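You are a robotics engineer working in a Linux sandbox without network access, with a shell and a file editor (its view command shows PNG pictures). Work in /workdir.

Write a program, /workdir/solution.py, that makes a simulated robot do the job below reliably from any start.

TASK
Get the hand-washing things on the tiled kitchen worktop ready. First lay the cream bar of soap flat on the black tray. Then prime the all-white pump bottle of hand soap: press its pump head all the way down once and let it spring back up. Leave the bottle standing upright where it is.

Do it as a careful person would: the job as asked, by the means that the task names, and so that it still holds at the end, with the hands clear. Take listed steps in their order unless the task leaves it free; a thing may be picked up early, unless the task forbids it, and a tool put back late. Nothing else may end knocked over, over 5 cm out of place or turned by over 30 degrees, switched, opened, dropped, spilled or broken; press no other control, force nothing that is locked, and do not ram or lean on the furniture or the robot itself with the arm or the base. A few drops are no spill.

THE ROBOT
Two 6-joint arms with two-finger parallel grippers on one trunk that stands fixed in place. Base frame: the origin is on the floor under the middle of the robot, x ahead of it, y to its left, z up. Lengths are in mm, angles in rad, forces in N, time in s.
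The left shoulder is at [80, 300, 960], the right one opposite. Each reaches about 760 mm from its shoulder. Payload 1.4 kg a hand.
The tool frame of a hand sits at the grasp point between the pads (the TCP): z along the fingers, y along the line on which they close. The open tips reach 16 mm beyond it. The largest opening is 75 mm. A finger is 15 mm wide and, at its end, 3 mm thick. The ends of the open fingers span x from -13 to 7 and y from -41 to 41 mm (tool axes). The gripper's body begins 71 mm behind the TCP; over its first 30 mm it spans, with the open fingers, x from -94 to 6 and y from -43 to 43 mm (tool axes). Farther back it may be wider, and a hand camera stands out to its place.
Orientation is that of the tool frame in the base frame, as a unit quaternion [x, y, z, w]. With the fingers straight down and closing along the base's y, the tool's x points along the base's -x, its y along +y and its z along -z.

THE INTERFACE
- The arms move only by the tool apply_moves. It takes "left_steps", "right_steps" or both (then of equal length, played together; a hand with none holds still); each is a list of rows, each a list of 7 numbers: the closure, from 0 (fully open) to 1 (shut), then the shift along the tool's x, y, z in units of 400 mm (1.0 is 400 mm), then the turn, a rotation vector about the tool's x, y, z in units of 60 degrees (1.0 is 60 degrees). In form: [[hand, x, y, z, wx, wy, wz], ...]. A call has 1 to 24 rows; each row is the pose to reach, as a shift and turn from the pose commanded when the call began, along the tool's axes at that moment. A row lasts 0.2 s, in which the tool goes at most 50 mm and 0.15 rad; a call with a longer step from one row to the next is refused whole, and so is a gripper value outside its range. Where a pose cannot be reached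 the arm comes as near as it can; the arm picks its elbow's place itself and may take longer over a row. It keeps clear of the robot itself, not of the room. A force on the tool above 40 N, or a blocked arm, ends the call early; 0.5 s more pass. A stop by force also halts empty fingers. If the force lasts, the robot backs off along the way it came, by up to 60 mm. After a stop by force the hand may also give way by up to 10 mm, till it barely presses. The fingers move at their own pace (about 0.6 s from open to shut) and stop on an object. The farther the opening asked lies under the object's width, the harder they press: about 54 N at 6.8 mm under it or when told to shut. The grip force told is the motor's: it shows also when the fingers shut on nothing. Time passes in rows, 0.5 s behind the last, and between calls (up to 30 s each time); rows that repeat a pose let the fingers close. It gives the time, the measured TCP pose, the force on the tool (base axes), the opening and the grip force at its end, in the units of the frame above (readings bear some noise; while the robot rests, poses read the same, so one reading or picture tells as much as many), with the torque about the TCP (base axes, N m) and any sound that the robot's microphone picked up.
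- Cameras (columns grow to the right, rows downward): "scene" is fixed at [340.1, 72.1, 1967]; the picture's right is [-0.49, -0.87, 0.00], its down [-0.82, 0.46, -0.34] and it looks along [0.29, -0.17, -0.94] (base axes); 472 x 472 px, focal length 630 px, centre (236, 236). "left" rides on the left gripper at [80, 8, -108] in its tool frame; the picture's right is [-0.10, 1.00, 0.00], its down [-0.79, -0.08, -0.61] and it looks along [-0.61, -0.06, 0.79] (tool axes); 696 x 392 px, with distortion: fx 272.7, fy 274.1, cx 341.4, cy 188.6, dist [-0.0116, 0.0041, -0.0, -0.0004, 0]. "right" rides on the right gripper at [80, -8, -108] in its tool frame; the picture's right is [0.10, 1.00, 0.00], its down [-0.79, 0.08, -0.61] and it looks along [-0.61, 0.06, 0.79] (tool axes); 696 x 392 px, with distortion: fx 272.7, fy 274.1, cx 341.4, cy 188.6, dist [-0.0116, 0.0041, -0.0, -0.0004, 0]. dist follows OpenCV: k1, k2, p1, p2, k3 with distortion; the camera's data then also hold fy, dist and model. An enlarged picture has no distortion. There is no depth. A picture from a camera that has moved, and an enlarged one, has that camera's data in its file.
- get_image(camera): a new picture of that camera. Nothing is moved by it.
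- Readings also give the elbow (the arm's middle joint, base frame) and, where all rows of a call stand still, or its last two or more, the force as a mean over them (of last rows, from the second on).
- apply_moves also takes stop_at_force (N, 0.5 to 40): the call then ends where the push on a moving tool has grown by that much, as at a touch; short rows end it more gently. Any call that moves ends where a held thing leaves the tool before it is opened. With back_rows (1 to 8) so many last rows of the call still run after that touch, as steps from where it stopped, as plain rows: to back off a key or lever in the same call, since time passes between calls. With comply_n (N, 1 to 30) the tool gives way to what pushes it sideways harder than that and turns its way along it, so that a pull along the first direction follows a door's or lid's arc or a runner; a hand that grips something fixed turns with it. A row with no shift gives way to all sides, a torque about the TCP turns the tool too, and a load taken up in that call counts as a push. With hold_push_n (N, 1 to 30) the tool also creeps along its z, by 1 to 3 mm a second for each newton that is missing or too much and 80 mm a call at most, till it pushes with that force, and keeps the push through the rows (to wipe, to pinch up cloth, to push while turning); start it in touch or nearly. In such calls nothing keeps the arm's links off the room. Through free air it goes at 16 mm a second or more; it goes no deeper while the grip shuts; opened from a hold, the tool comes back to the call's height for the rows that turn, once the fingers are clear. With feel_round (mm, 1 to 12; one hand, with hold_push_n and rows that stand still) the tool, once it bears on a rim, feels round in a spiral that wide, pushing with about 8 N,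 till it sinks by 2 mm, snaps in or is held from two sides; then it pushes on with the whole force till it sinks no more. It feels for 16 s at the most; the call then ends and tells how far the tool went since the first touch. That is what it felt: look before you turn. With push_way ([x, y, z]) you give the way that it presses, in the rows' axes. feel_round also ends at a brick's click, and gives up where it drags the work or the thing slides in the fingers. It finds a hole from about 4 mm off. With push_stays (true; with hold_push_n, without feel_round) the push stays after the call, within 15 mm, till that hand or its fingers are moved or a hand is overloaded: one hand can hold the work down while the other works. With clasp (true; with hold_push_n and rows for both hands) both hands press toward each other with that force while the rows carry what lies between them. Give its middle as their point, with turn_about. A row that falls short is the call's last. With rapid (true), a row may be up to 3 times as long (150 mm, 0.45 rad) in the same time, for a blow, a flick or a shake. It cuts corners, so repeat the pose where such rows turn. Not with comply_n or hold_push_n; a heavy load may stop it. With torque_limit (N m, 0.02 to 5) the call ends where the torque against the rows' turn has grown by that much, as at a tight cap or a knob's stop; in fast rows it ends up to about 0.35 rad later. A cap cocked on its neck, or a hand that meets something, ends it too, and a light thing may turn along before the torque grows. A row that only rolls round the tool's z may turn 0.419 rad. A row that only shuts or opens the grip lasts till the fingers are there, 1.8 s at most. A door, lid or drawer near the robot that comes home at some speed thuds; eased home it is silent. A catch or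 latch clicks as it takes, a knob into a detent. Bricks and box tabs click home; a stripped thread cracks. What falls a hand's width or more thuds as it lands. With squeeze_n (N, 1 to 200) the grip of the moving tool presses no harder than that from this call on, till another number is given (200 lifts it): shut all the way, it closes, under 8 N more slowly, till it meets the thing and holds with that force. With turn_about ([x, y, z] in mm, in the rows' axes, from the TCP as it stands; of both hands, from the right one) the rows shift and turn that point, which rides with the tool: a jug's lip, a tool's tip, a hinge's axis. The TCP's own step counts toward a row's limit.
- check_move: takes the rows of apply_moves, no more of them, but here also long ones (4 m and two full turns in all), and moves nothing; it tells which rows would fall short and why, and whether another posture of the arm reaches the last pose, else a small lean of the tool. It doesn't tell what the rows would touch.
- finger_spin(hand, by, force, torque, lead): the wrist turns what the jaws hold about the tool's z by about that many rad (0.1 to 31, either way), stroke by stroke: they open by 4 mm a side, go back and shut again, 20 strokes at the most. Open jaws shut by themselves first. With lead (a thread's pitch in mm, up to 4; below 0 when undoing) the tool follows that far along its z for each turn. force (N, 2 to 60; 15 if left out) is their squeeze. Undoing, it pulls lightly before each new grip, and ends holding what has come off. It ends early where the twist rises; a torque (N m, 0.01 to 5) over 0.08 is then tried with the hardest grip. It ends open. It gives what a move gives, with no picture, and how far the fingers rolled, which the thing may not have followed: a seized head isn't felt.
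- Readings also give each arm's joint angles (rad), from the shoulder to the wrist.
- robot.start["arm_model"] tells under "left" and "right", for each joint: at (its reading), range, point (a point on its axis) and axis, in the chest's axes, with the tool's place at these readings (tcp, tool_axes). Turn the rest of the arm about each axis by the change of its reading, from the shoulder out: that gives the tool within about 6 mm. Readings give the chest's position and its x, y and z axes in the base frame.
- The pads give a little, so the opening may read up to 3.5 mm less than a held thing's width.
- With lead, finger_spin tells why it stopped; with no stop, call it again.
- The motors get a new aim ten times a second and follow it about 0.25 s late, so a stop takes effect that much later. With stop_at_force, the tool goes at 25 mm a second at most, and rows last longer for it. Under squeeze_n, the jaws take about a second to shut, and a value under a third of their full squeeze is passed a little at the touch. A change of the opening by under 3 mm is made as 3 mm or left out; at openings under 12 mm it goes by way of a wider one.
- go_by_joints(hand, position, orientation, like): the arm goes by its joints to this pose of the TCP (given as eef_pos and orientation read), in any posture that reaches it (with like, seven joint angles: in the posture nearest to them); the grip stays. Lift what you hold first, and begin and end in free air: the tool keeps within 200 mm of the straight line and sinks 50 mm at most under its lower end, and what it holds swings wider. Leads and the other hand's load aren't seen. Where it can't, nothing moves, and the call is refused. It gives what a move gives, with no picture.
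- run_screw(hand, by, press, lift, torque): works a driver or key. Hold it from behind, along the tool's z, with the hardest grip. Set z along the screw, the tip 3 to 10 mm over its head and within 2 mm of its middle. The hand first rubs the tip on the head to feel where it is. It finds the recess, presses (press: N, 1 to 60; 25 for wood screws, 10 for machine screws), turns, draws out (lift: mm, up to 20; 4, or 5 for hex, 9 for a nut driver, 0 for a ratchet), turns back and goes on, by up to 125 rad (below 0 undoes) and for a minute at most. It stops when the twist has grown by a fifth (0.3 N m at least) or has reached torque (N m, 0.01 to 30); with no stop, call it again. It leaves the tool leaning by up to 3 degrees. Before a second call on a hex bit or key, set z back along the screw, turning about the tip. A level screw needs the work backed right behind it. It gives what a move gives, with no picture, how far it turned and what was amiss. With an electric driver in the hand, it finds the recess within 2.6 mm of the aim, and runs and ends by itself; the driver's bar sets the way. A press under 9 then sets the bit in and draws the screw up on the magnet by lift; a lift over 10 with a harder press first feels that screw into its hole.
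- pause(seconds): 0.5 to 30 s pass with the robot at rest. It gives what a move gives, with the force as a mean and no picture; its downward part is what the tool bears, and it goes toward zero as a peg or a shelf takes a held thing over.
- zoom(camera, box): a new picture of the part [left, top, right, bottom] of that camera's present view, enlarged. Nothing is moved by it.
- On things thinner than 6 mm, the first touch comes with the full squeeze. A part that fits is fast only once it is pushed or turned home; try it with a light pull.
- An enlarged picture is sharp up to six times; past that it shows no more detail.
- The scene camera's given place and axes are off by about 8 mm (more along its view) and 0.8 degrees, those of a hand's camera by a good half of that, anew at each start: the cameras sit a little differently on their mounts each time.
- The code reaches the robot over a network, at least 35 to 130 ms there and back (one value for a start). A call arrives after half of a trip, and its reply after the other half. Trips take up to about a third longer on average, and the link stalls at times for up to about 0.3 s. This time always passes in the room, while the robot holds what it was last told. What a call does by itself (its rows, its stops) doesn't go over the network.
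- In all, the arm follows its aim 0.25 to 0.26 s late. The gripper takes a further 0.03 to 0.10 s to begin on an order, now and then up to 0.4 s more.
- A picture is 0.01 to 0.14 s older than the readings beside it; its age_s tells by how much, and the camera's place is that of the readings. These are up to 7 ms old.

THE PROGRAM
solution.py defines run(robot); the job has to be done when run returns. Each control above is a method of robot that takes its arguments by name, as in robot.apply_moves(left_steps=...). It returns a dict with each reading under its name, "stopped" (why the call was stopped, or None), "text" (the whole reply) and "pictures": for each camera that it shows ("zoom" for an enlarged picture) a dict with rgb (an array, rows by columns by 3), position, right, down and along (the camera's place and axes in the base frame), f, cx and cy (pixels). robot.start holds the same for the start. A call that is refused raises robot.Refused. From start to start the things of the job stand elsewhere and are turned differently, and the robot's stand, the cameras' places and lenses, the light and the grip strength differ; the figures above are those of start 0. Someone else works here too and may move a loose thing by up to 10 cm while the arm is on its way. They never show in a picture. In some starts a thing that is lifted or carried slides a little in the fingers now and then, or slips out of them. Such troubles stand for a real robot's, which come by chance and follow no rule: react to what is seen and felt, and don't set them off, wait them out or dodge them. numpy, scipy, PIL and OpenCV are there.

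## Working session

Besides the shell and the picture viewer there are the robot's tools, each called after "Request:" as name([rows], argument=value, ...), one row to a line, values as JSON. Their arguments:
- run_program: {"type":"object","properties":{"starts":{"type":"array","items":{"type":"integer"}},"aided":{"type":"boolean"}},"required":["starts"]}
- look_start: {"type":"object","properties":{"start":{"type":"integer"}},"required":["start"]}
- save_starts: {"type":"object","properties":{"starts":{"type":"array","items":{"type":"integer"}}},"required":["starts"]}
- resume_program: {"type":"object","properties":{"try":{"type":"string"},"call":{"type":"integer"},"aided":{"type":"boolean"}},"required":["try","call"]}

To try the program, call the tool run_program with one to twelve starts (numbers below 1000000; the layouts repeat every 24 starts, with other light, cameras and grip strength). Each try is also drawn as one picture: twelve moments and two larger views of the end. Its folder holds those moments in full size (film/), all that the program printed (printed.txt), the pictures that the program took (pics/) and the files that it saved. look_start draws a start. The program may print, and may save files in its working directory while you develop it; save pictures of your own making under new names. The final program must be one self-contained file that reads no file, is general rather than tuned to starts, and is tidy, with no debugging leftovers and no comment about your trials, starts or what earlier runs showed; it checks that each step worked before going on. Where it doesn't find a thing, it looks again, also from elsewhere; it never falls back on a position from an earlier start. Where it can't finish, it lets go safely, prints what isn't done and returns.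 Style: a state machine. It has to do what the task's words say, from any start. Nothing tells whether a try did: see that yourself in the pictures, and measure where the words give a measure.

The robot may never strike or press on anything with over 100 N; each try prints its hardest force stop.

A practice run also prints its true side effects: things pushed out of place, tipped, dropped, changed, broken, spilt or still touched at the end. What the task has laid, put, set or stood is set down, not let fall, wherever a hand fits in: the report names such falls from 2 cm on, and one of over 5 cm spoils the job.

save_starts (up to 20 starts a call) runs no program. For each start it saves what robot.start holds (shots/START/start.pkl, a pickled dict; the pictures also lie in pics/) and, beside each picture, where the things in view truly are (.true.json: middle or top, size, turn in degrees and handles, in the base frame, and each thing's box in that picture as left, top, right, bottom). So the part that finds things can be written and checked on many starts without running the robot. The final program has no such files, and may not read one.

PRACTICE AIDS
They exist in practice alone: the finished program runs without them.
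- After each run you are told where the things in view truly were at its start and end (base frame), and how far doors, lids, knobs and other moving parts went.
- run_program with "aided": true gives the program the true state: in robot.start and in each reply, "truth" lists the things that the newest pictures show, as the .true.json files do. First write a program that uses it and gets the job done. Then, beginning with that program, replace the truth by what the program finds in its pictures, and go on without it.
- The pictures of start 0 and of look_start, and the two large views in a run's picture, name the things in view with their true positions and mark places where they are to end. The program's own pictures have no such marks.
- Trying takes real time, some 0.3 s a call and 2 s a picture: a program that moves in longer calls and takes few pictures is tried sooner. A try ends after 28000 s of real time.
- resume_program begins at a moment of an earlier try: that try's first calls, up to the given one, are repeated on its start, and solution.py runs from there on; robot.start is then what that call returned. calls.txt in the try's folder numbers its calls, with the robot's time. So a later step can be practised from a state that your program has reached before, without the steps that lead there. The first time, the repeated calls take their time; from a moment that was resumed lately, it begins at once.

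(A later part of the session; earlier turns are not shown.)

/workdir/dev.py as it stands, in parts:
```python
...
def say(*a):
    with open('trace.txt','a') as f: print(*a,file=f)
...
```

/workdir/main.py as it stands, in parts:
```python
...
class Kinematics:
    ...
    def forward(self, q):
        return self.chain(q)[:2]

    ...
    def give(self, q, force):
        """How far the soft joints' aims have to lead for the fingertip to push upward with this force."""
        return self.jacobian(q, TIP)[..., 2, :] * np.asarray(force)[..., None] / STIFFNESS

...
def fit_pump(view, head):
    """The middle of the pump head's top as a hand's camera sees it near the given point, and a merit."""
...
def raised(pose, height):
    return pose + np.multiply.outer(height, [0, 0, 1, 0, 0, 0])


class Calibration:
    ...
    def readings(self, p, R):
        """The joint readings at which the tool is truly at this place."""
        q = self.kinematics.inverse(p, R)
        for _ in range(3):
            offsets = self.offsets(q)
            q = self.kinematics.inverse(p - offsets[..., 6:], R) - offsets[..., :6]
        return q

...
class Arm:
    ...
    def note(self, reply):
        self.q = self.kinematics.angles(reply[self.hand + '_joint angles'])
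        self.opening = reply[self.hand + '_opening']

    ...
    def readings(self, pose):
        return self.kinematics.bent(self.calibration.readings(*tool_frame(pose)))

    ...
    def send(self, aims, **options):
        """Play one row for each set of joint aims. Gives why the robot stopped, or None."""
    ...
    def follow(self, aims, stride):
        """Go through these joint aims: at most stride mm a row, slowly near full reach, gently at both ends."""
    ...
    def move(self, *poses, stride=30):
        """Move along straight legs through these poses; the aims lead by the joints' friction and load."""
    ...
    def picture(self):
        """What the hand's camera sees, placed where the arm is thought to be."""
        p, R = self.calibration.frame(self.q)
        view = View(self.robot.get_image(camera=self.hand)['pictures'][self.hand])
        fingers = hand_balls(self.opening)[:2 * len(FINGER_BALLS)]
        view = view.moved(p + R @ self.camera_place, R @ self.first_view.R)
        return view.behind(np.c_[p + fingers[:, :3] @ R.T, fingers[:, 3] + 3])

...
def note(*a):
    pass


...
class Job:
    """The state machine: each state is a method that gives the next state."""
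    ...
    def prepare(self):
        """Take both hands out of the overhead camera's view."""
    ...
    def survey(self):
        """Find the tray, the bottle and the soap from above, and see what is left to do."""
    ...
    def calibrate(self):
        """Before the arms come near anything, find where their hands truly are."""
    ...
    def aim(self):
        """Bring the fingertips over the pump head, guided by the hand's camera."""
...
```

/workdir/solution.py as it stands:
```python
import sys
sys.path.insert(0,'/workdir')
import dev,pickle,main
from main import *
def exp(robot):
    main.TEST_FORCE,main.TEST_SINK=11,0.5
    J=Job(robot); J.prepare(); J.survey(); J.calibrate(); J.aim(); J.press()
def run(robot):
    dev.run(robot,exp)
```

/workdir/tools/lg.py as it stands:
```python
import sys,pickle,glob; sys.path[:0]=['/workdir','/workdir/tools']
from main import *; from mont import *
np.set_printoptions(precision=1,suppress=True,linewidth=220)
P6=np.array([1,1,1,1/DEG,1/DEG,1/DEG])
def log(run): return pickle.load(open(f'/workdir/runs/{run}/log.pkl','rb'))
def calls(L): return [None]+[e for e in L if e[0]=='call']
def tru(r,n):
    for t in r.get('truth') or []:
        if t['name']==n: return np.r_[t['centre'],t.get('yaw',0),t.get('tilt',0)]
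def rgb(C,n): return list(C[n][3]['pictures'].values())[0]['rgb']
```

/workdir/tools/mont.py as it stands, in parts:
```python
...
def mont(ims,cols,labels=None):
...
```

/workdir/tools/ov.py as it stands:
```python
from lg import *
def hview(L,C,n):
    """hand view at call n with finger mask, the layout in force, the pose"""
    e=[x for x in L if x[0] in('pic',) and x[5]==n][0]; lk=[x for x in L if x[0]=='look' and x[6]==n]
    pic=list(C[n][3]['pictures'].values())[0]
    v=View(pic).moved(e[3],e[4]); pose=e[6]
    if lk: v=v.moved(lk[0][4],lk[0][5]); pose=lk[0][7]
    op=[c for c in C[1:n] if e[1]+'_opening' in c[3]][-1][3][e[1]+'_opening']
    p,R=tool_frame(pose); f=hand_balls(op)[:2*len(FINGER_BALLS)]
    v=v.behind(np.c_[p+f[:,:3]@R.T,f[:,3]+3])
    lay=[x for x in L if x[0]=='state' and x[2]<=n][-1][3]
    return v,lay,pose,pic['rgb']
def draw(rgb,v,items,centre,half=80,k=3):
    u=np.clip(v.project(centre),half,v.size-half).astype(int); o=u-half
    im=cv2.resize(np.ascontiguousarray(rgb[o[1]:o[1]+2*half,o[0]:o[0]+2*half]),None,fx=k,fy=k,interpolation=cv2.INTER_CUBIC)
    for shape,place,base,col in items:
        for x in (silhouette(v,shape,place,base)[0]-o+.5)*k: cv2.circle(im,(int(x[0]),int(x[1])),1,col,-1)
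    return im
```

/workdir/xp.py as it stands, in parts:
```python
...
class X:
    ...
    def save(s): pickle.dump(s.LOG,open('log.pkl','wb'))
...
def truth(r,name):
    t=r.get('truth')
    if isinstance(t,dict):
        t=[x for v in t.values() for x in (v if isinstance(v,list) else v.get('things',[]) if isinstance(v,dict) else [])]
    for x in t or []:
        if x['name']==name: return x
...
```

View /workdir/runs/022_start0/film.png

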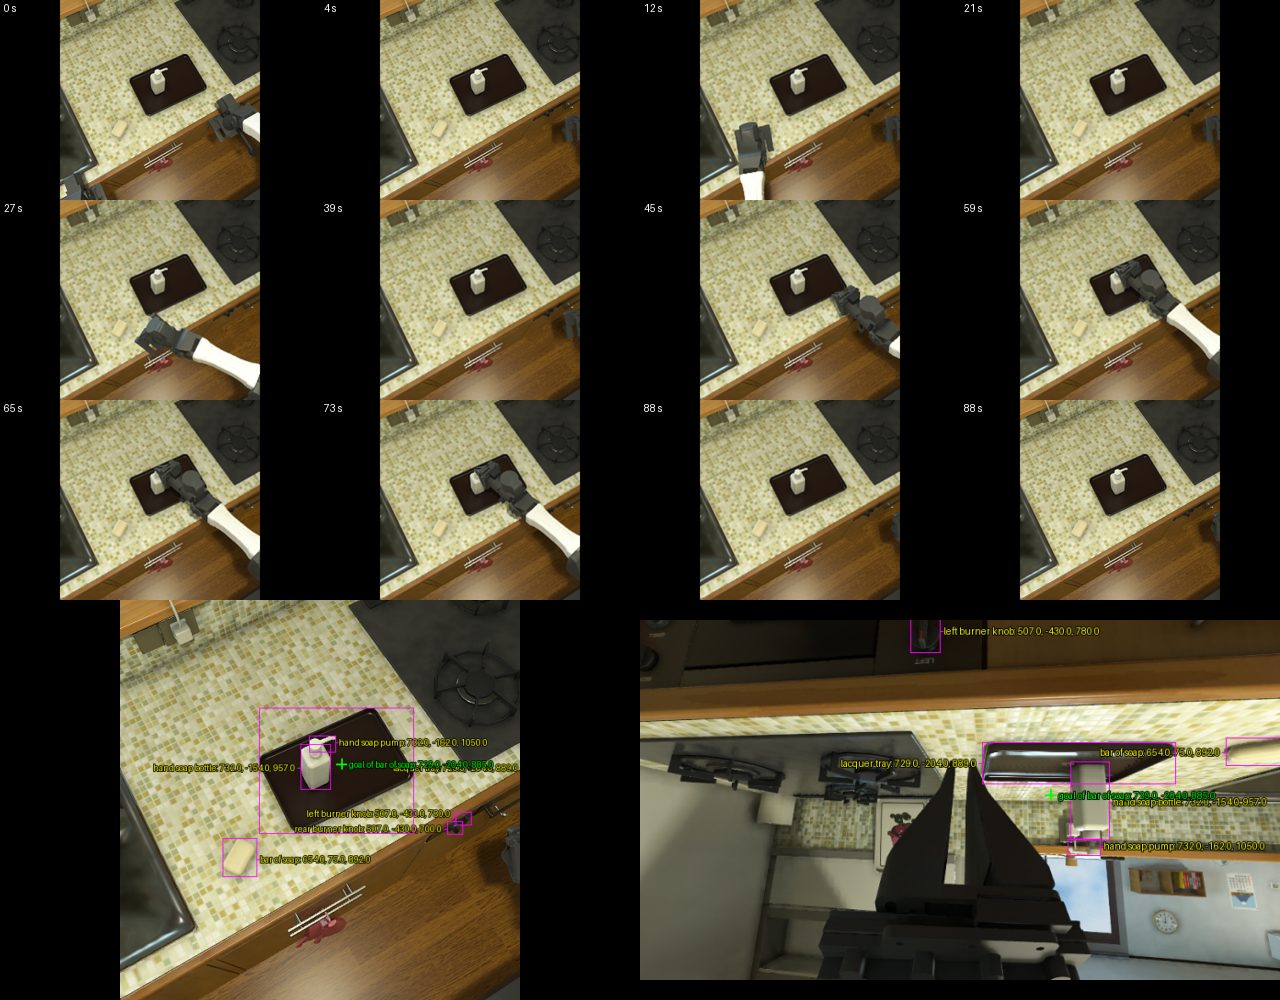

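```bash
cd /workdir/runs; for r in 010 011 012; do echo "=== $r"; cat ${r}_start0/solution.py | cut -c1-220 | tail -32; cut -c1-250 ${r}_start0/trace.txt | tail -22; done; grep -n -A14 'def pressrows' ../xp.py
```

```text
=== 010
import sys
sys.path.insert(0,'/workdir')
from xp import *
def run(robot):
    x=X(robot); h='right'
    pump=np.array([727.8,-136.7,1057])+[20,-15,-24]
    x.shift(h,[0,0,100],cl=1)
    az=azim(h,pump); R=pose(az,82); u=np.array([np.cos(np.radians(az)),np.sin(np.radians(az)),0])
    x.go(h,pump-u*150+[0,0,50],R)
    x.move(h,pump-u*4+[0,0,45],R)
    def seat():
        x.go(h,pump-u*4+[0,0,35],R)
        x.move(h,pump-u*4+[0,0,5],R,step=5,hold=2)
    def rep(r):
        say(extra(r)); x.img(h); say('   pump',truth(x.last,'hand soap pump')['now'],truth(x.last,'hand soap bottle'))
    F=list(np.linspace(0,18,13)[1:])+[18]*6
    seat(); rep(x.up('T1',robot.apply_moves(right_steps=pressrows(x,h,F,drop=np.minimum(13,np.array(F)))),h))
    seat(); rep(x.up('T2',robot.apply_moves(right_steps=pressrows(x,h,F,drop=np.minimum(13,np.array(F))),stop_at_force=12),h))
    F=list(np.linspace(0,18,21)[1:])
    seat(); rep(x.up('T4',robot.apply_moves(right_steps=pressrows(x,h,F,drop=np.minimum(13,np.array(F)))),h))
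    seat(); row=pressrows(x,h,[14],drop=[13])[0]; p0,R0=x.pose(h)
    try: rep(x.go(h,p0+R0@np.array(row[1:4])*400,R0@Rot.from_rotvec(np.array(row[4:])*np.pi/3).as_matrix()))
    except robot.Refused as e: say(e)
    rep(x.up('pause',robot.pause(seconds=1),h))
    x.save()
move None 7.7 [743.8, -152.9, 1042.4] tilt 82.6 F [0.6, -0.4, 1.4] [0.95, 0.04, 1.81] op 0.0 []
T1 stopped in row 18 (right hand): the arm was blocked (hand on something outside); the commanded pose is now the measured one 12.3 [748.8, -151.1, 1041.8] tilt 86.5 F [-10.5, -2.7, 0.7] [-2.63, -1.02, 18.04] op 0.0 []
['stopped in row 18 (right hand): the arm was blocked (hand on something outside); the commanded pose is now the measured one']
   pump 1.0 {'name': 'hand soap bottle', 'centre': [732.0, -154.0, 957.0], 'size': [50.0, 50.0, 144.0], 'yaw': -4.0, 'tilt': 0, 'foot_top_z': [885.0, 1029.0]}
go None 13.3 [745.3, -153.1, 1046.0] tilt 79.9 F [-4.7, -0.8, -4.6]  op 0.0 []
move None 14.7 [743.6, -152.0, 1053.2] tilt 83.5 F [6.8, 2.0, 1.4] [9.04, 1.79, 1.12] op 0.0 []
T2 stopped in row 8 (right hand): the force on the tool changed by as much as was asked; the commanded pose now lies on the row's line, as far along as the tool got 22.4 [742.8, -152.7, 1037.4] tilt 82.8 F [-0.5, 0.6, 1.4]  op 0.0 []
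["stopped in row 8 (right hand): the force on the tool changed by as much as was asked; the commanded pose now lies on the row's line, as far along as the tool got"]
   pump 0.6 {'name': 'hand soap bottle', 'centre': [732.0, -154.0, 957.0], 'size': [50.0, 50.0, 144.0], 'yaw': -4.0, 'tilt': 0, 'foot_top_z': [885.0, 1029.0]}
go None 23.3 [745.7, -153.1, 1062.7] tilt 81.8 F [11.7, 2.5, 1.8]  op 0.0 []
move None 25.3 [743.3, -152.8, 1044.2] tilt 82.0 F [2.4, -0.1, 1.6] [3.29, 0.82, 1.58] op 0.0 []
T4 stopped in row 20 (right hand): the arm was blocked (hand on something outside); the commanded pose is now the measured one 30.7 [746.6, -152.1, 1043.3] tilt 85.4 F [-3.7, -1.6, 0.7]  op 0.0 []
['stopped in row 20 (right hand): the arm was blocked (hand on something outside); the commanded pose is now the measured one']
   pump -0.0 {'name': 'hand soap bottle', 'centre': [732.0, -154.0, 957.0], 'size': [50.0, 50.0, 144.0], 'yaw': -4.0, 'tilt': 0, 'foot_top_z': [885.0, 1029.0]}
go None 31.6 [744.7, -152.2, 1051.6] tilt 80.3 F [-6.5, -1.5, -3.6]  op 0.0 []
move None 33.2 [744.7, -152.0, 1047.3] tilt 82.8 F [6.2, 1.2, 1.0] [8.36, 1.41, 0.99] op 0.0 []
go None 34.1 [740.3, -152.8, 1023.8] tilt 80.1 F [0.5, 0.2, 12.6]  op 0.0 []
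[]
   pump 9.2 {'name': 'hand soap bottle', 'centre': [732.0, -154.0, 957.0], 'size': [50.0, 50.0, 144.0], 'yaw': -4.0, 'tilt': 0, 'foot_top_z': [885.0, 1029.0]}
pause None 35.7 [741.5, -152.9, 1022.8] tilt 80.4 F [-3.4, -1.4, 13.7] [-3.89, -0.82, 13.2] op 0.0 []
[]
   pump 9.4 {'name': 'hand soap bottle', 'centre': [733.0, -153.0, 957.0], 'size': [50.0, 50.0, 144.0], 'yaw': -4.0, 'tilt': 0, 'foot_top_z': [885.0, 1029.0]}
=== 011
import sys
sys.path.insert(0,'/workdir')
from xp import *
def run(robot):
    x=X(robot); h='right'
    pump=np.array([727.8,-136.7,1057])+[20,-15,-24]
    x.shift(h,[0,0,100],cl=1)
    az=azim(h,pump); R=pose(az,82); u=np.array([np.cos(np.radians(az)),np.sin(np.radians(az)),0])
    x.go(h,pump-u*150+[0,0,50],R)
    x.move(h,pump-u*4+[0,0,45],R)
    def seat():
        x.move(h,pump-u*4+[0,0,45],R,step=10,hold=2)
        x.move(h,pump-u*4+[0,0,25],R,step=10,hold=2)
        x.move(h,pump-u*4+[0,0,3],R,step=5,hold=2)
    def rep(r):
        say(extra(r)); x.img(h); say('   pump',truth(x.last,'hand soap pump')['now'],truth(x.last,'hand soap bottle')['tilt'])
    F=list(np.linspace(0,18,13)[1:])+[18]*6
    seat(); way=(x.pose(h)[1].T@[0,0,-1]).tolist()
    rep(x.up('T1',robot.apply_moves(right_steps=pressrows(x,h,F,drop=np.minimum(13,np.array(F))),hold_push_n=18,push_way=way,push_stays=True),h))
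    rep(x.up('pause',robot.pause(seconds=1),h))
    seat()
    rep(x.up('T2',robot.apply_moves(right_steps=[[1,0,0,0,0,0,0]]*15,hold_push_n=18,push_way=way,push_stays=True),h))
    rep(x.up('pause',robot.pause(seconds=2),h))
    F=list(np.linspace(0,30,19)[1:])
    seat(); rows=pressrows(x,h,F,drop=np.minimum(13,np.array(F)))
    back=[[1,*(np.array(rows[-1][1:4])-np.array(way)*k*10/400).tolist(),*rows[-1][4:]] for k in(1,2,3)]
    rep(x.up('T3',robot.apply_moves(right_steps=rows+back,stop_at_force=25,back_rows=3),h))
    seat(); x.shift(h,[0,0,50]); x.shift(h,-u*120); x.zoomat([729,-190,885],100)
    x.save()
[]
   pump 1.6 5
move None 16.2 [743.8, -152.8, 1044.9] tilt 75.6 F [-0.2, 0.0, -0.3] [-4.57, -0.94, -2.22] op 0.0 []
move None 17.5 [743.0, -153.0, 1044.1] tilt 80.1 F [0.3, 0.4, -2.6] [3.06, 0.82, -1.54] op 0.0 []
move None 18.9 [745.5, -151.8, 1050.0] tilt 83.6 F [5.3, 1.6, 1.5] [7.62, 1.75, 1.71] op 0.0 []
T2 stopped in row 15 (right hand): the arm was blocked (hand on something outside); the commanded pose is now the measured one 23.0 [752.4, -151.5, 1040.6] tilt 93.7 F [1.3, -0.3, -0.3] [0.78, 0.12, 4.39] op 0.0 []
['stopped in row 15 (right hand): the arm was blocked (hand on something outside); the commanded pose is now the measured one']
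   pump -0.0 0
pause None 25.6 [752.3, -151.4, 1040.0] tilt 93.6 F [1.2, 0.3, -0.1] [0.8, 0.19, -0.3] op 0.0 []
[]
   pump -0.0 0
move None 27.4 [748.2, -152.2, 1059.5] tilt 80.1 F [4.8, 0.8, -0.6] [0.31, 0.28, -1.48] op 0.0 []
move None 28.6 [742.6, -153.3, 1061.7] tilt 81.7 F [2.3, 0.7, 0.0] [6.23, 1.22, 0.3] op 0.0 []
move None 30.7 [741.6, -152.7, 1048.7] tilt 83.0 F [2.0, -0.1, 1.4] [0.31, -0.24, 1.4] op 0.0 []
T3 stopped in row 15 (right hand): the arm was blocked (hand on something outside); the commanded pose is now the measured one 44.8 [740.7, -149.5, 1033.0] tilt 85.2 F [-12.0, -3.4, 1.1]  op 0.0 []
['stopped in row 15 (right hand): the arm was blocked (hand on something outside); the commanded pose is now the measured one']
   pump 0.0 4
move None 46.8 [735.5, -153.8, 1024.2] tilt 71.0 F [-3.3, -1.1, -1.5] [-7.89, -1.72, -3.57] op 0.0 []
move None 48.5 [751.3, -150.9, 1076.0] tilt 85.5 F [6.8, 0.9, 0.8] [8.24, 2.0, 1.19] op 0.0 []
move None 51.3 [744.4, -153.7, 1042.9] tilt 83.0 F [4.0, 2.0, 1.1] [4.75, 1.61, 0.6] op 0.0 []
move None 52.3 [743.9, -153.0, 1077.9] tilt 81.6 F [7.6, 1.9, 0.2]  op 0.0 []
move None 53.8 [622.9, -179.2, 1081.3] tilt 81.8 F [2.2, 0.8, -0.6]  op 0.0 []
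=== 012
import sys
sys.path.insert(0,'/workdir')
from xp import *
def run(robot):
    x=X(robot); h='right'
    x.shift(h,[0,0,100],cl=1)
    def rep(r):
        say(extra(r)); x.img(h); say('   pump',truth(x.last,'hand soap pump')['now'],truth(x.last,'hand soap bottle'))
    for t,off in((82,[20,-15,-24]),(66,[13,-16,-19])):
        pump=np.array([727.8,-136.7,1057])+off
        az=azim(h,pump); R=pose(az,t); u=np.array([np.cos(np.radians(az)),np.sin(np.radians(az)),0])
        b=0 if t>70 else 12
        x.go(h,pump-u*150+[0,0,50],R)
        x.move(h,pump-u*b+[0,0,30],R,step=15,hold=2)
        x.move(h,pump-u*b+[0,0,3],R,step=5,hold=2); x.img(h)
        F=[3,6,9,12,15,18]+list(range(19,37))
        rows=pressrows(x,h,F,drop=np.minimum(13,np.array(F)))
        r=x.up('A',robot.apply_moves(right_steps=rows),h); rep(r)
        for f,w in zip(F,rows): say(f,np.linalg.norm(w[1:4])*400,np.linalg.norm(w[4:])*np.pi/3) if f>20 else 0
        x.shift(h,[0,0,40]); x.shift(h,-u*120)
    x.go(h,[400,-300,1000],pose(0,30))
    h='left'; x.shift(h,[0,0,100],cl=1)
    for F in(3.5,8,14):
        x.img('scene'); c=np.array(truth(x.last,'bar of soap')['centre'])+[-9,7,16]
        az=azim(h,c); R=pose(az,47); tip=np.array([4,0,16.]); u=np.array([np.cos(np.radians(az)),np.sin(np.radians(az)),0])
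        x.go(h,c+[0,0,50]-R@tip,R); x.move(h,c+[0,0,25]-R@tip,R,hold=2); x.move(h,c+[0,0,7]-R@tip,R,step=5,hold=2); x.img(h)
        it=[(u*0,F*k/5) for k in range(1,6)]+[(-u*k*3.,F) for k in range(1,13)]+[(-u*36,F*k/5) for k in (5,4,3,2,1,0)]
        x.up('B',robot.apply_moves(left_steps=pathrows(x,h,it)),h); x.img(h); say(F,truth(x.last,'bar of soap'))
        x.shift(h,[0,0,60]); x.go(h,[450,250,1000],pose(0,30))
    x.save()
move None 30.9 [396.9, 299.6, 988.5] tilt 0.6 F [-4.0, 0.0, -2.1]  op 0.0 []
go None 32.0 [634.4, 81.3, 975.0] tilt 47.3 F [-8.5, 1.8, -2.3]  op 0.0 []
move None 33.2 [637.6, 87.0, 945.6] tilt 46.7 F [-5.5, 1.6, -1.4] [-3.54, 0.75, -0.32] op 0.0 []
move None 34.9 [639.7, 86.0, 928.4] tilt 47.2 F [6.5, -2.4, 2.4] [7.67, -3.14, 2.56] op 0.0 []
B None 40.2 [607.5, 97.9, 927.8] tilt 47.7 F [-5.4, 2.5, -1.9]  op 0.0 []
3.5 {'name': 'bar of soap', 'centre': [644.0, 79.0, 892.0], 'size': [75.0, 48.0, 24.0], 'yaw': -56.0, 'tilt': 0, 'foot_top_z': [880.0, 904.0]}
move None 41.3 [602.8, 99.5, 974.9] tilt 45.8 F [-5.4, 2.3, -3.7]  op 0.0 []
go None 42.4 [452.0, 248.1, 1001.2] tilt 30.3 F [-0.5, 0.4, -0.2]  op 0.0 []
go None 43.7 [624.6, 91.3, 971.9] tilt 46.8 F [-7.6, 2.8, -3.2]  op 0.0 []
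move None 44.8 [625.8, 90.1, 944.0] tilt 46.7 F [5.2, -1.8, 1.2] [6.33, -2.34, 1.38] op 0.0 []
move None 46.6 [627.1, 88.6, 931.9] tilt 47.5 F [3.9, -1.5, 1.9] [3.59, -1.39, 1.61] op 0.0 []
B None 51.9 [599.7, 99.1, 928.1] tilt 47.9 F [-0.4, 0.1, -1.1]  op 0.0 []
8 {'name': 'bar of soap', 'centre': [628.0, 85.0, 892.0], 'size': [75.0, 48.0, 24.0], 'yaw': -55.0, 'tilt': 0, 'foot_top_z': [880.0, 904.0]}
move None 53.1 [596.8, 101.0, 976.9] tilt 46.7 F [-5.3, 2.4, -3.9]  op 0.0 []
go None 54.2 [452.6, 249.9, 1002.2] tilt 30.5 F [2.3, -0.8, 1.1]  op 0.0 []
go None 55.3 [610.0, 97.4, 974.7] tilt 47.2 F [-9.4, 3.1, -2.1]  op 0.0 []
move None 56.5 [610.7, 93.6, 954.3] tilt 47.3 F [-0.1, 0.7, 2.2] [0.19, -0.75, 1.72] op 0.0 []
move None 58.7 [610.9, 94.6, 927.3] tilt 47.1 F [-5.2, 1.7, 0.5] [-5.21, 1.88, 0.4] op 0.0 []
B None 63.9 [583.1, 104.5, 927.2] tilt 48.4 F [-3.5, 1.1, -0.8]  op 0.0 []
14 {'name': 'bar of soap', 'centre': [628.0, 85.0, 892.0], 'size': [75.0, 48.0, 24.0], 'yaw': -55.0, 'tilt': 0, 'foot_top_z': [880.0, 904.0]}
move None 65.0 [578.3, 106.6, 968.0] tilt 45.2 F [-5.0, 2.1, -3.3]  op 0.0 []
go None 66.0 [451.6, 249.4, 1001.2] tilt 30.4 F [4.6, -1.6, 2.3]  op 0.0 []
43:def pressrows(x,h,forces,pt=(4,0,12.),cl=1,drop=None):
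44-    K=x.K[h]; q=np.array(x.last[h+'_joint angles'])[J]; p0,R0,P,A=K.chain(q)
45-    c=p0+R0@pt; Jv=np.cross(A,c-P); rows=[]
46-    for i,F in enumerate(forces):
47-        d=0 if drop is None else drop[i]
48-        qq=K.ik(p0-[0,0,d],R0,q)[0] if d else q
49-        p,R=K.fk(qq+Jv@[0,0,-F]/KP)
50-        rows.append([cl,*map(float,R0.T@(p-p0)/400),*map(float,Rot.from_matrix(R0.T@R).as_rotvec()/(np.pi/3))])
51-    return rows
52-def extra(r): return [l for l in r['text'].split('\n') if not l.startswith(('left_','right_','chest','clock','stops')) and 'allow a turn' not in l]
53-def pathrows(x,h,items,pt=(4,0,14.),cl=1):
54-    """items: (shift, force down)"""
55-    K=x.K[h]; q=np.array(x.last[h+'_joint angles'])[J]; p0,R0=K.fk(q); rows=[]
56-    for d,F in items:
57-        q=K.ik(p0+d,R0,q)[0]; p,R,P,A=K.chain(q); Jv=np.cross(A,p+R@pt-P)
```

```bash
cd /workdir/runs; ls 010_start0 012_start0 012_start0/film; head -24 012_start0/trace.txt | cut -c1-260; cat 012_start0/printed.txt | head; cat 012_start0/calls.txt | head -20
```

```text
010_start0:
calls.txt
film
film.png
log.pkl
pics
printed.txt
solution.py
trace.txt

012_start0:
calls.txt
film
film.png
log.pkl
pics
printed.txt
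solution.py
trace.txt

012_start0/film:
00_0s.png
01_6s.png
02_11s.png
03_18s.png
04_26s.png
05_31s.png
06_40s.png
07_42s.png
08_52s.png
09_54s.png
10_64s.png
11_66s.png
move None 1.4 [398.1, -302.2, 982.3] tilt 0.4 F [-3.9, 0.3, -3.4]  op 0.0 []
go None 2.8 [602.9, -183.1, 1080.3] tilt 81.7 F [7.7, 1.2, 0.3]  op 0.0 []
move None 5.7 [746.2, -152.7, 1076.5] tilt 83.1 F [0.5, -0.4, 1.2] [-5.22, -1.08, -0.42] op 0.0 []
move None 8.5 [745.6, -152.2, 1038.8] tilt 82.3 F [-0.7, -0.3, 1.6] [0.44, -0.24, 2.37] op 0.0 []
A stopped in row 11 (right hand): the arm was blocked (hand on something outside); the commanded pose is now the measured one 11.3 [752.3, -149.7, 1032.3] tilt 85.9 F [-4.6, -1.6, 2.4]  op 0.0 []
['stopped in row 11 (right hand): the arm was blocked (hand on something outside); the commanded pose is now the measured one']
   pump 2.1 {'name': 'hand soap bottle', 'centre': [739.0, -153.0, 959.0], 'size': [50.0, 50.0, 144.0], 'yaw': -4.0, 'tilt': 5, 'foot_top_z': [885.0, 1033.0]}
21 299.63057454815555 0.8228400108360286
22 311.83330583313926 0.8620230695173353
23 323.8671075998446 0.9012061281984519
24 335.72754813692956 0.9403891868793756
25 347.4102751654105 0.9795722455601025
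26 358.9110180221339 1.0187553042406299
27 370.2255898409073 1.0579383629209538
28 381.3498897291018 1.097121421601071
29 392.279904938302 1.136304480280979
30 403.0117130281383 1.1754875389606734
31 413.54148402286125 1.2146705976401517
32 423.865482560572 1.2538536563194091
33 433.98007003528784 1.2930367149984427
34 443.8817067322753 1.3322197736772494
35 453.56695395727826 1.3714028323558238
36 463.032476160482 1.4105858910341647
move None 12.3 [750.0, -149.5, 1040.5] tilt 79.7 F [-5.9, -1.2, -3.2]  op 0.0 []
1 1.4 s apply_moves
2 2.8 s go_by_joints
3 5.7 s apply_moves
4 8.5 s apply_moves
5 8.5 s get_image
6 11.3 s apply_moves
7 11.3 s get_image
8 12.3 s apply_moves
9 13.7 s apply_moves
10 14.7 s go_by_joints
11 17.7 s apply_moves
12 20.0 s apply_moves
13 20.0 s get_image
14 25.9 s apply_moves
15 26.0 s get_image
16 26.9 s apply_moves
17 28.4 s apply_moves
18 29.5 s go_by_joints
19 30.9 s apply_moves
20 30.9 s get_image
```

```bash
cd /workdir/tools; cat > pv.py <<'E'
from ov import *
def pumppics(run):
    L=log(run); C=calls(L); n0=[e for e in L if e[0]=='state' and e[1]=='aim'][0][2]
    return L,C,[e[5] for e in L if e[0]=='pic' and e[5]>n0]
if __name__=='__main__':
    ims=[];lab=[]
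    for run in sys.argv[1:]:
        L,C,ns=pumppics(run); head=None
        for n in ns[:4]:
            v,lay,pose,im=hview(L,C,n); head=np.r_[lay.bottle[:2],HEAD] if head is None else head
            seen,m=fit_pump(v,head)
            ims.append(draw(im,v,[(PUMP_SHAPE,np.r_[seen[:2],0],seen[2]-PUMP_HEIGHT,(255,0,0))],seen-[0,0,15],half=80,k=2)); lab.append(f'{run[9:]} {n} {m:.2f}'); head=seen
        z=[k for k in range(ns[3],len(C)) if C[k][1]=='zoom'][0]; ims.append(cv2.resize(rgb(C,z),(320,320))); lab.append('')
    save('/workdir/view/a.png',mont(ims,5,lab))
E
python3 pv.py 022_start0 022_start2 022_start22
```

```text
(no output)
```

View /workdir/view/a.png

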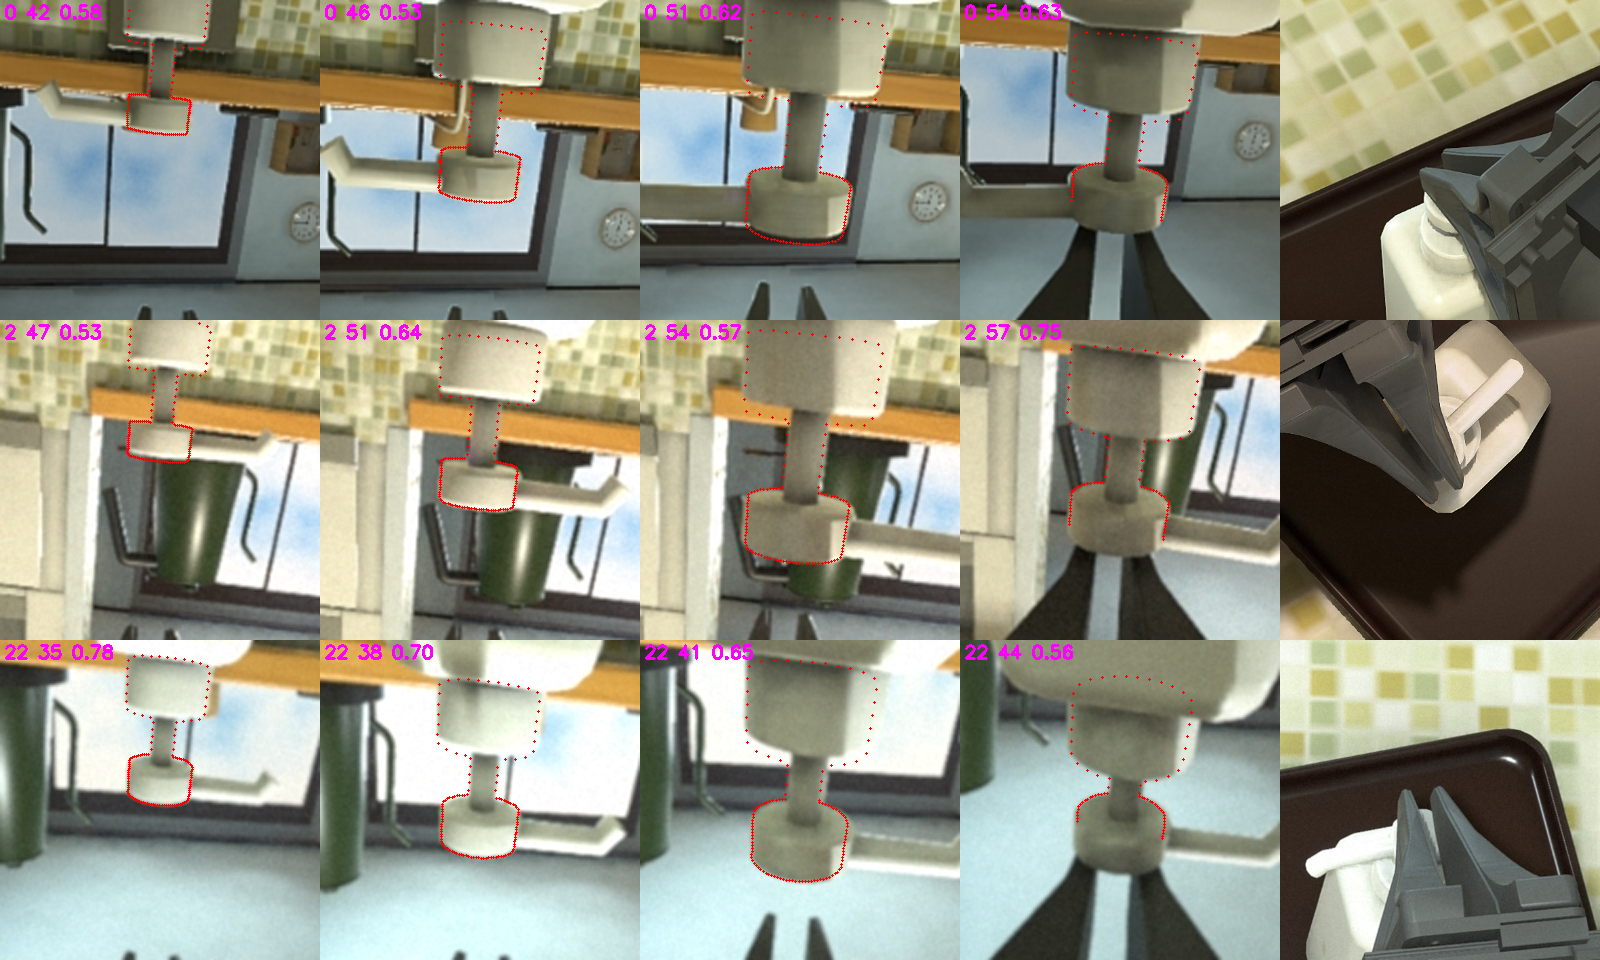

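```bash
cd /workdir; sed -i 's/=11,0.5/=19,1/' solution.py; grep TEST solution.py
```

```text
    main.TEST_FORCE,main.TEST_SINK=19,1
```

Request:
resume_program(try="022_start0", call=1, aided=true)

```text
start 0: the program ran to its end; ended at 1 s after 0 calls; force stops 0; side effects: none; picture: runs/023_start0/film.png
truly, at the start (base frame, mm): bar of soap middle [654.0, 75.0, 892.0], turned -56.0 degrees; tea tray top [729.0, -204.0, 885.0], turned 86.0 degrees; hand soap pump middle [732.0, -162.0, 1050.0], slid to -0.0 (shut 0.0, open 13.0); left burner knob middle [507.0, -430.0, 780.0], turned to -0.0 degrees (shut 0.0, open 150.0); rear burner knob middle [507.0, -430.0, 700.0], turned to 0.0 degrees (shut 0.0, open 150.0); lacquer tray middle [729.0, -204.0, 889.0], turned 86.0 degrees; hand soap bottle middle [732.0, -154.0, 957.0], turned -3.0 degrees; chopstick drawer middle [702.0, -61.0, 767.0], slid to 0.0 (shut 0.0, open 400.0); right sink cupboard door middle [523.0, 448.0, 505.0], turned to 0.0 degrees (shut 0.0, open 100.0); fish grill drawer middle [602.0, -655.0, 704.0], slid to 0.0 (shut 0.0, open 320.0)
truly, at the end (base frame, mm): bar of soap middle [654.0, 75.0, 892.0], turned -56.0 degrees; tea tray top [729.0, -204.0, 885.0], turned 86.0 degrees; hand soap pump middle [732.0, -162.0, 1050.0], slid to -0.0 (shut 0.0, open 13.0); left burner knob middle [507.0, -430.0, 780.0], turned to -0.0 degrees (shut 0.0, open 150.0); rear burner knob middle [507.0, -430.0, 700.0], turned to 0.0 degrees (shut 0.0, open 150.0); lacquer tray middle [729.0, -204.0, 889.0], turned 86.0 degrees; hand soap bottle middle [732.0, -154.0, 957.0], turned -3.0 degrees; chopstick drawer middle [702.0, -61.0, 767.0], slid to 0.0 (shut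 0.0, open 400.0)
truly, parts that move: hand soap pump slides from 0 (shut) to 13 (open) mm: -0 at the start, -0 to -0 on the way, -0 at the end; left burner knob turns from 0 (shut) to 150 (open) degrees: -0 at the start, -0 to -0 on the way, -0 at the end; rear burner knob turns from 0 (shut) to 150 (open) degrees: 0 at the start, 0 to 0 on the way, 0 at the end; chopstick drawer slides from 0 (shut) to 400 (open) mm: 0 at the start, 0 to 0 on the way, 0 at the end; right sink cupboard door turns from 0 (shut) to 100 (open) degrees: 0 at the start, 0 to 0 on the way, 0 at the end; fish grill drawer slides from 0 (shut) to 320 (open) mm: 0 at the start, 0 to 0 on the way, 0 at the end
py", line 7, in exp
    J=Job(robot); J.prepare(); J.survey(); J.calibrate(); J.aim(); J.press()
  File "/workdir/main.py", line 1314, in __init__
    self.arms = [Arm(robot, 'left'), Arm(robot, 'right')]
                 ~~~^^^^^^^^^^^^^^^
  File "/workdir/main.py", line 733, in __init__
    view = View(robot.start['pictures'][hand])
                ~~~~~~~~~~~~~~~~~~~~~~~^^^^^^
KeyError: 'left'
```

Request:
run_program(starts=[0], aided=true)

```text
start 0: the program ran to its end; ended at 80 s after 62 calls; force stops 0; side effects: none; picture: runs/024_start0/film.png
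truly, at the start (base frame, mm): bar of soap middle [654.0, 75.0, 892.0], turned -56.0 degrees; tea tray top [729.0, -204.0, 885.0], turned 86.0 degrees; hand soap pump middle [732.0, -162.0, 1050.0], slid to -0.0 (shut 0.0, open 13.0); left burner knob middle [507.0, -430.0, 780.0], turned to -0.0 degrees (shut 0.0, open 150.0); rear burner knob middle [507.0, -430.0, 700.0], turned to 0.0 degrees (shut 0.0, open 150.0); lacquer tray middle [729.0, -204.0, 889.0], turned 86.0 degrees; hand soap bottle middle [732.0, -154.0, 957.0], turned -3.0 degrees; chopstick drawer middle [702.0, -61.0, 767.0], slid to 0.0 (shut 0.0, open 400.0); right sink cupboard door middle [523.0, 448.0, 505.0], turned to 0.0 degrees (shut 0.0, open 100.0); fish grill drawer middle [602.0, -655.0, 704.0], slid to 0.0 (shut 0.0, open 320.0)
truly, at the end (base frame, mm): bar of soap middle [654.0, 75.0, 892.0], turned -56.0 degrees; tea tray top [729.0, -204.0, 885.0], turned 86.0 degrees; hand soap pump middle [732.0, -162.0, 1050.0], slid to -0.0 (shut 0.0, open 13.0); left burner knob middle [507.0, -430.0, 780.0], turned to -0.0 degrees (shut 0.0, open 150.0); rear burner knob middle [507.0, -430.0, 700.0], turned to 0.0 degrees (shut 0.0, open 150.0); lacquer tray middle [729.0, -204.0, 889.0], turned 86.0 degrees; hand soap bottle middle [732.0, -154.0, 957.0], turned -3.0 degrees
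truly, parts that move: hand soap pump slides from 0 (shut) to 13 (open) mm: -0 at the start, -0 to 1.7 on the way, -0 at the end; left burner knob turns from 0 (shut) to 150 (open) degrees: -0 at the start, -0 to -0 on the way, -0 at the end; rear burner knob turns from 0 (shut) to 150 (open) degrees: 0 at the start, 0 to 0 on the way, 0 at the end; chopstick drawer slides from 0 (shut) to 400 (open) mm: 0 at the start, 0 to 0 on the way, 0 at the end; right sink cupboard door turns from 0 (shut) to 100 (open) degrees: 0 at the start, 0 to 0 on the way, 0 at the end; fish grill drawer slides from 0 (shut) to 320 (open) mm: 0 at the start, 0 to 0 on the way, 0 at the end
```

```bash
cd /workdir; grep -A100 '^> press' runs/024_start0/trace.txt | cut -c1-200
```

```text
> press 50 right  [ 740.  -138.9 1056.1   13.7   82.     0. ]
    51 pump [ 1.  -0.9  4.2] 0.54
    53 touch [-1.6 -0.2 -4.3 -0.1 -0.6 -0. ] 36.03
    54 pump [ 1.9  1.2 -1.8] 0.78
    54 miss [ -5.3   0.5 -91.1]
    56 pressed [ 3.5  0.4 -1.6 -0.2  0.9  0.2] 19.0
    57 pump [ 1.5  2.8 -2.6] 0.79
    57 miss [ -8.8   2.6 -44. ]
    59 pump [1.5 1.2 1. ] 0.55
```

```bash
cd /workdir/runs; sed -n 25,50p 012_start0/trace.txt | cut -c1-260; head -8 011_start0/trace.txt | cut -c1-260; cat 009_start0/solution.py | tail -22 | cut -c1-200; tail -25 009_start0/trace.txt | cut -c1-230; tail -12 008_start0/trace.txt | cut -c1-230
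```

```text
move None 13.7 [630.7, -175.5, 1038.0] tilt 78.4 F [4.2, 0.9, 0.8]  op 0.0 []
go None 14.7 [595.7, -182.9, 1080.9] tilt 65.7 F [4.9, 0.9, 0.5]  op 0.0 []
move stopped in row 11 (right hand): the arm was blocked; the commanded pose is now the measured one 17.7 [713.6, -158.1, 1050.9] tilt 62.6 F [8.1, 1.8, 1.0]  op 0.0 ['right hand out of reach, approached as far as the arm canrow 10 (row 10: the arm is stretche
move stopped in row 6 (right hand): the arm was blocked; the commanded pose is now the measured one 20.0 [731.4, -153.9, 1081.0] tilt 70.8 F [5.4, 1.5, 1.7] [0.3, 0.12, 1.13] op 0.0 []
A stopped in row 24 (right hand): the arm was blocked (hand on something outside); the commanded pose is now the measured one 25.9 [653.1, -171.2, 881.1] tilt 35.3 F [0.6, -0.3, 0.1]  op 0.0 []
['stopped in row 24 (right hand): the arm was blocked (hand on something outside); the commanded pose is now the measured one']
   pump -0.0 {'name': 'hand soap bottle', 'centre': [730.0, -154.0, 957.0], 'size': [50.0, 50.0, 144.0], 'yaw': -4.0, 'tilt': 0, 'foot_top_z': [885.0, 1029.0]}
21 263.2748721606561 0.764576000046295
22 273.683692064552 0.8009631823263185
23 283.92762407293867 0.8373503646208017
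24 294.00349975582736 0.8737375469288544
25 303.90821946400376 0.9101247292495773
26 313.63875381857287 0.9465119115820619
27 323.19214521517495 0.9828990939253907
28 332.5655093397605 1.0192862762786328
29 341.75603669393416 1.0556734586408487
30 350.76099412872003 1.092060641011086
31 359.5777263862048 1.1284478233883808
32 368.20365764902994 1.1648350057717543
33 376.6362930980744 1.2012221881602174
34 384.87322047899903 1.2376093705527644
35 392.9121116786141 1.2739965529483752
36 400.75072431226965 1.3103837353460162
move None 26.9 [642.2, -173.4, 908.7] tilt 32.1 F [2.5, 1.1, 0.5]  op 0.0 ["right hand out of reach, approached as far as the arm canrow 2 (row 2: the arm can't take that pose from this posture; short by 6.0 mm and 0.0 rad)"]
move None 28.4 [525.1, -197.1, 916.2] tilt 33.9 F [0.9, -0.6, 0.2]  op 0.0 []
go None 29.5 [403.0, -300.2, 1005.2] tilt 31.8 F [-2.0, 1.5, 0.3]  op 0.0 []
move None 1.4 [398.1, -302.2, 982.3] tilt 0.4 F [-3.9, 0.3, -3.4]  op 0.0 []
go None 2.8 [602.9, -183.1, 1080.3] tilt 81.7 F [7.7, 1.2, 0.3]  op 0.0 []
move None 4.3 [739.9, -152.7, 1083.8] tilt 81.8 F [-6.5, -1.8, -2.2]  op 0.0 []
move None 5.5 [743.0, -152.7, 1083.4] tilt 82.7 F [0.2, 0.6, 1.2] [0.79, 0.4, 2.24] op 0.0 []
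move None 7.0 [745.1, -153.4, 1061.0] tilt 82.5 F [-0.4, 0.4, 1.9] [0.74, 0.32, 2.35] op 0.0 []
move None 9.2 [745.1, -152.4, 1038.5] tilt 82.3 F [-0.8, -0.9, 1.7] [-0.85, -0.19, 2.03] op 0.0 []
T1 stopped in row 14 (right hand): the arm was blocked (hand on something outside); the commanded pose is now the measured one 12.5 [746.7, -152.1, 1031.1] tilt 92.1 F [-17.9, -3.0, 0.4] [-5.19, -1.28, 20.49] op 0.0 []
['stopped in row 14 (right hand): the arm was blocked (hand on something outside); the commanded pose is now the measured one']
import sys
sys.path.insert(0,'/workdir')
from xp import *
def run(robot):
    x=X(robot); h='right'
    pump=np.array([727.8,-136.7,1057])+[20,-15,-24]
    x.shift(h,[0,0,100],cl=1)
    az=azim(h,pump); R=pose(az,82); u=np.array([np.cos(np.radians(az)),np.sin(np.radians(az)),0])
    x.go(h,pump-u*150+[0,0,50],R)
    x.move(h,pump-u*4+[0,0,45],R)
    x.move(h,pump-u*4+[0,0,25],R,step=5,hold=2)
    x.move(h,pump-u*4+[0,0,5],R,step=5,hold=2); x.img(h)
    F=list(np.linspace(0,18,13)[1:])+[18]*3+list(np.linspace(18,0,9)[1:])
    r=x.up('press',robot.apply_moves(right_steps=pressrows(x,h,F,drop=np.minimum(13,np.array(F)))),h); say(extra(r)); x.img(h)
    x.shift(h,[0,0,40],step=12); x.img(h); x.zoomat(pump,120)
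    x.save()
move None 1.4 [398.1, -302.6, 982.2] tilt 0.5 F [-4.1, 0.4, -3.2]  op 0.0 []
go None 2.7 [603.0, -183.4, 1081.4] tilt 81.6 F [6.5, 1.0, 1.4]  op 0.0 []
move None 4.3 [739.8, -152.9, 1084.7] tilt 82.3 F [-8.7, -2.4, -2.8]  op 0.0 []
move None 6.5 [744.9, -153.0, 1062.8] tilt 82.7 F [-0.1, 0.6, 1.1] [-1.24, 0.11, 1.42] op 0.0 []
move None 8.4 [745.2, -152.7, 1039.5] tilt 82.2 F [0.6, 0.5, 2.0] [1.91, 0.38, 2.38] op 0.0 []
press None 13.8 [747.7, -151.9, 1038.6] tilt 83.5 F [3.8, 0.9, -1.4]  op 0.0 []
[]
move None 15.2 [747.5, -151.8, 1055.1] tilt 80.4 F [-0.9, -0.4, -2.7]  op 0.0 []
   pump -0.0 5 [0.03, -0.11, -0.01] [0.213, 0.86, 0.0, 1.168, -0.377, 1.571, 0.003]
['clock: 28.6', "right joints allow a turn about the tool's z of: [1.92, -1.92]", 'stops so far: 3', 'stopped in row 10 (right hand): the arm was blocked (hand on something outside); the commanded pose is now the measured one']
move stopped in row 10 (right hand): the arm was blocked (hand on something outside); the commanded pose is now the measured one 31.8 [750.7, -150.8, 1011.1] tilt 93.0 F [0.9, 0.1, -0.1] [0.17, 0.19, 4.72] op 0.0 []
   pump -0.0 5 [-0.02, -0.09, -0.04] [0.213, 0.895, 0.0, 1.248, -0.627, 1.573, 0.003]
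['clock: 31.8', "right joints allow a turn about the tool's z of: [1.92, -1.92]", 'stops so far: 4', 'stopped in row 10 (right hand): the arm was blocked (hand on something outside); the commanded pose is now the measured one']
move stopped in row 10 (right hand): the arm was blocked (hand on something outside); the commanded pose is now the measured one 34.9 [753.4, -150.0, 1010.2] tilt 101.2 F [1.7, 1.1, -0.5] [-0.48, -0.19, 4.47] op 0.0 []
   pump -0.0 5 [-0.02, -0.05, 0.01] [0.213, 0.958, 0.0, 1.283, -0.866, 1.573, 0.003]
['clock: 34.9', "right joints allow a turn about the tool's z of: [1.92, -1.92]", 'stops so far: 5', 'stopped in row 10 (right hand): the arm was blocked (hand on something outside); the commanded pose is now the measured one']
move stopped in row 10 (right hand): the arm was blocked (hand on something outside); the commanded pose is now the measured one 38.0 [751.7, -149.5, 1009.1] tilt 109.6 F [1.1, 0.6, -0.9] [-2.49, -0.29, 4.48] op 0.0 []
   pump -0.0 4 [0.05, -0.12, -0.03] [0.215, 1.037, 0.0, 1.288, -1.096, 1.569, 0.003]
['clock: 38.0', "right joints allow a turn about the tool's z of: [1.92, -1.92]", 'stops so far: 6', 'stopped in row 10 (right hand): the arm was blocked (hand on something outside); the commanded pose is now the measured one']
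move None 40.7 [755.4, -147.8, 1112.9] tilt 108.0 F [-4.6, -1.9, -2.9]  op 0.0 []
```

```bash
cd /workdir; cp solution.py tools/exp_press.py; cp runs/009_start0/solution.py solution.py
```

```text
(no output)
```

Request:
run_program(starts=[0], aided=true)

```text
start 0: the program ran to its end; ended at 15 s after 11 calls; force stops 0; side effects: none; picture: runs/025_start0/film.png
truly, at the start (base frame, mm): bar of soap middle [654.0, 75.0, 892.0], turned -56.0 degrees; tea tray top [729.0, -204.0, 885.0], turned 86.0 degrees; hand soap pump middle [732.0, -162.0, 1050.0], slid to -0.0 (shut 0.0, open 13.0); left burner knob middle [507.0, -430.0, 780.0], turned to -0.0 degrees (shut 0.0, open 150.0); rear burner knob middle [507.0, -430.0, 700.0], turned to 0.0 degrees (shut 0.0, open 150.0); lacquer tray middle [729.0, -204.0, 889.0], turned 86.0 degrees; hand soap bottle middle [732.0, -154.0, 957.0], turned -3.0 degrees; chopstick drawer middle [702.0, -61.0, 767.0], slid to 0.0 (shut 0.0, open 400.0); right sink cupboard door middle [523.0, 448.0, 505.0], turned to 0.0 degrees (shut 0.0, open 100.0); fish grill drawer middle [602.0, -655.0, 704.0], slid to 0.0 (shut 0.0, open 320.0)
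truly, at the end (base frame, mm): bar of soap middle [654.0, 75.0, 892.0], turned -56.0 degrees; hand soap pump middle [732.0, -162.0, 1050.0], slid to -0.0 (shut 0.0, open 13.0); hand soap bottle middle [732.0, -154.0, 957.0], turned -4.0 degrees; lacquer tray middle [729.0, -204.0, 889.0], turned 86.0 degrees; chopstick drawer middle [702.0, -61.0, 767.0], slid to 0.0 (shut 0.0, open 400.0); right sink cupboard door middle [523.0, 448.0, 505.0], turned to 0.0 degrees (shut 0.0, open 100.0); kettle plug middle [1161.0, -50.0, 985.0], turned -90.0 degrees
truly, parts that move: hand soap pump slides from 0 (shut) to 13 (open) mm: -0 at the start, -0 to 0.1 on the way, -0 at the end; left burner knob turns from 0 (shut) to 150 (open) degrees: -0 at the start, -0 to -0 on the way, -0 at the end; rear burner knob turns from 0 (shut) to 150 (open) degrees: 0 at the start, 0 to 0 on the way, 0 at the end; chopstick drawer slides from 0 (shut) to 400 (open) mm: 0 at the start, 0 to 0 on the way, 0 at the end; right sink cupboard door turns from 0 (shut) to 100 (open) degrees: 0 at the start, 0 to 0 on the way, 0 at the end; fish grill drawer slides from 0 (shut) to 320 (open) mm: 0 at the start, 0 to 0 on the way, 0 at the end
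```

```bash
cd /workdir; cat > solution.py <<'E'
import sys
sys.path.insert(0,'/workdir')
import dev,pickle,main
from main import *
def exp(robot):
    J=Job(robot); J.prepare(); J.survey(); J.calibrate(); J.aim()
    arm,(pose,head)=J.arm,J.goal; K=arm.kinematics
    def show(tag):
        r=robot.last; dev.say(tag,r['stopped'],r['clock'],'pose',(arm.pose()-pose)*dev.P6,'F',r['right_force'],[l for l in r['text'].split('\n') if not l.startswith(('left_','right_','chest','clock','stops')) and 'allow a turn' not in l],{k:v for k,v in r.items() if 'mean' in k and 'left' not in k})
        arm.picture(); dev.say('     pump',robot.truth['hand soap pump'].get('now'),robot.truth['hand soap bottle'].get('tilt'))
    for F,opt in ((4.5,dict(push_stays=True)),(8,dict(push_stays=True)),(8,dict())):
        arm.move(raised(pose,15),stride=10); arm.go=None
        arm.move(raised(pose,6),stride=5)
        resting=arm.readings(pose); arm.follow([resting+K.give(resting,-2.0)],8); show('touch')
        touch=arm.pose(); shares=np.r_[np.linspace(0,1,5)[1:],1,1,1]
        sunk=arm.readings(raised(touch,-max(F-3.2,0)*shares)); aims=sunk+K.give(sunk,-(2+(F-2)*shares))
        way=(K.forward(arm.aim)[1].T@[0,0,-1]).tolist()
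        st=arm.send(aims,hold_push_n=F,push_way=way,**opt); show(f'hold {F} {opt}')
        arm.note(robot.pause(seconds=1)); show('pause')
        arm.follow([resting+K.give(resting,1.0)],20); show('released')
def run(robot):
    dev.run(robot,exp)
E
```

```text
(no output)
```

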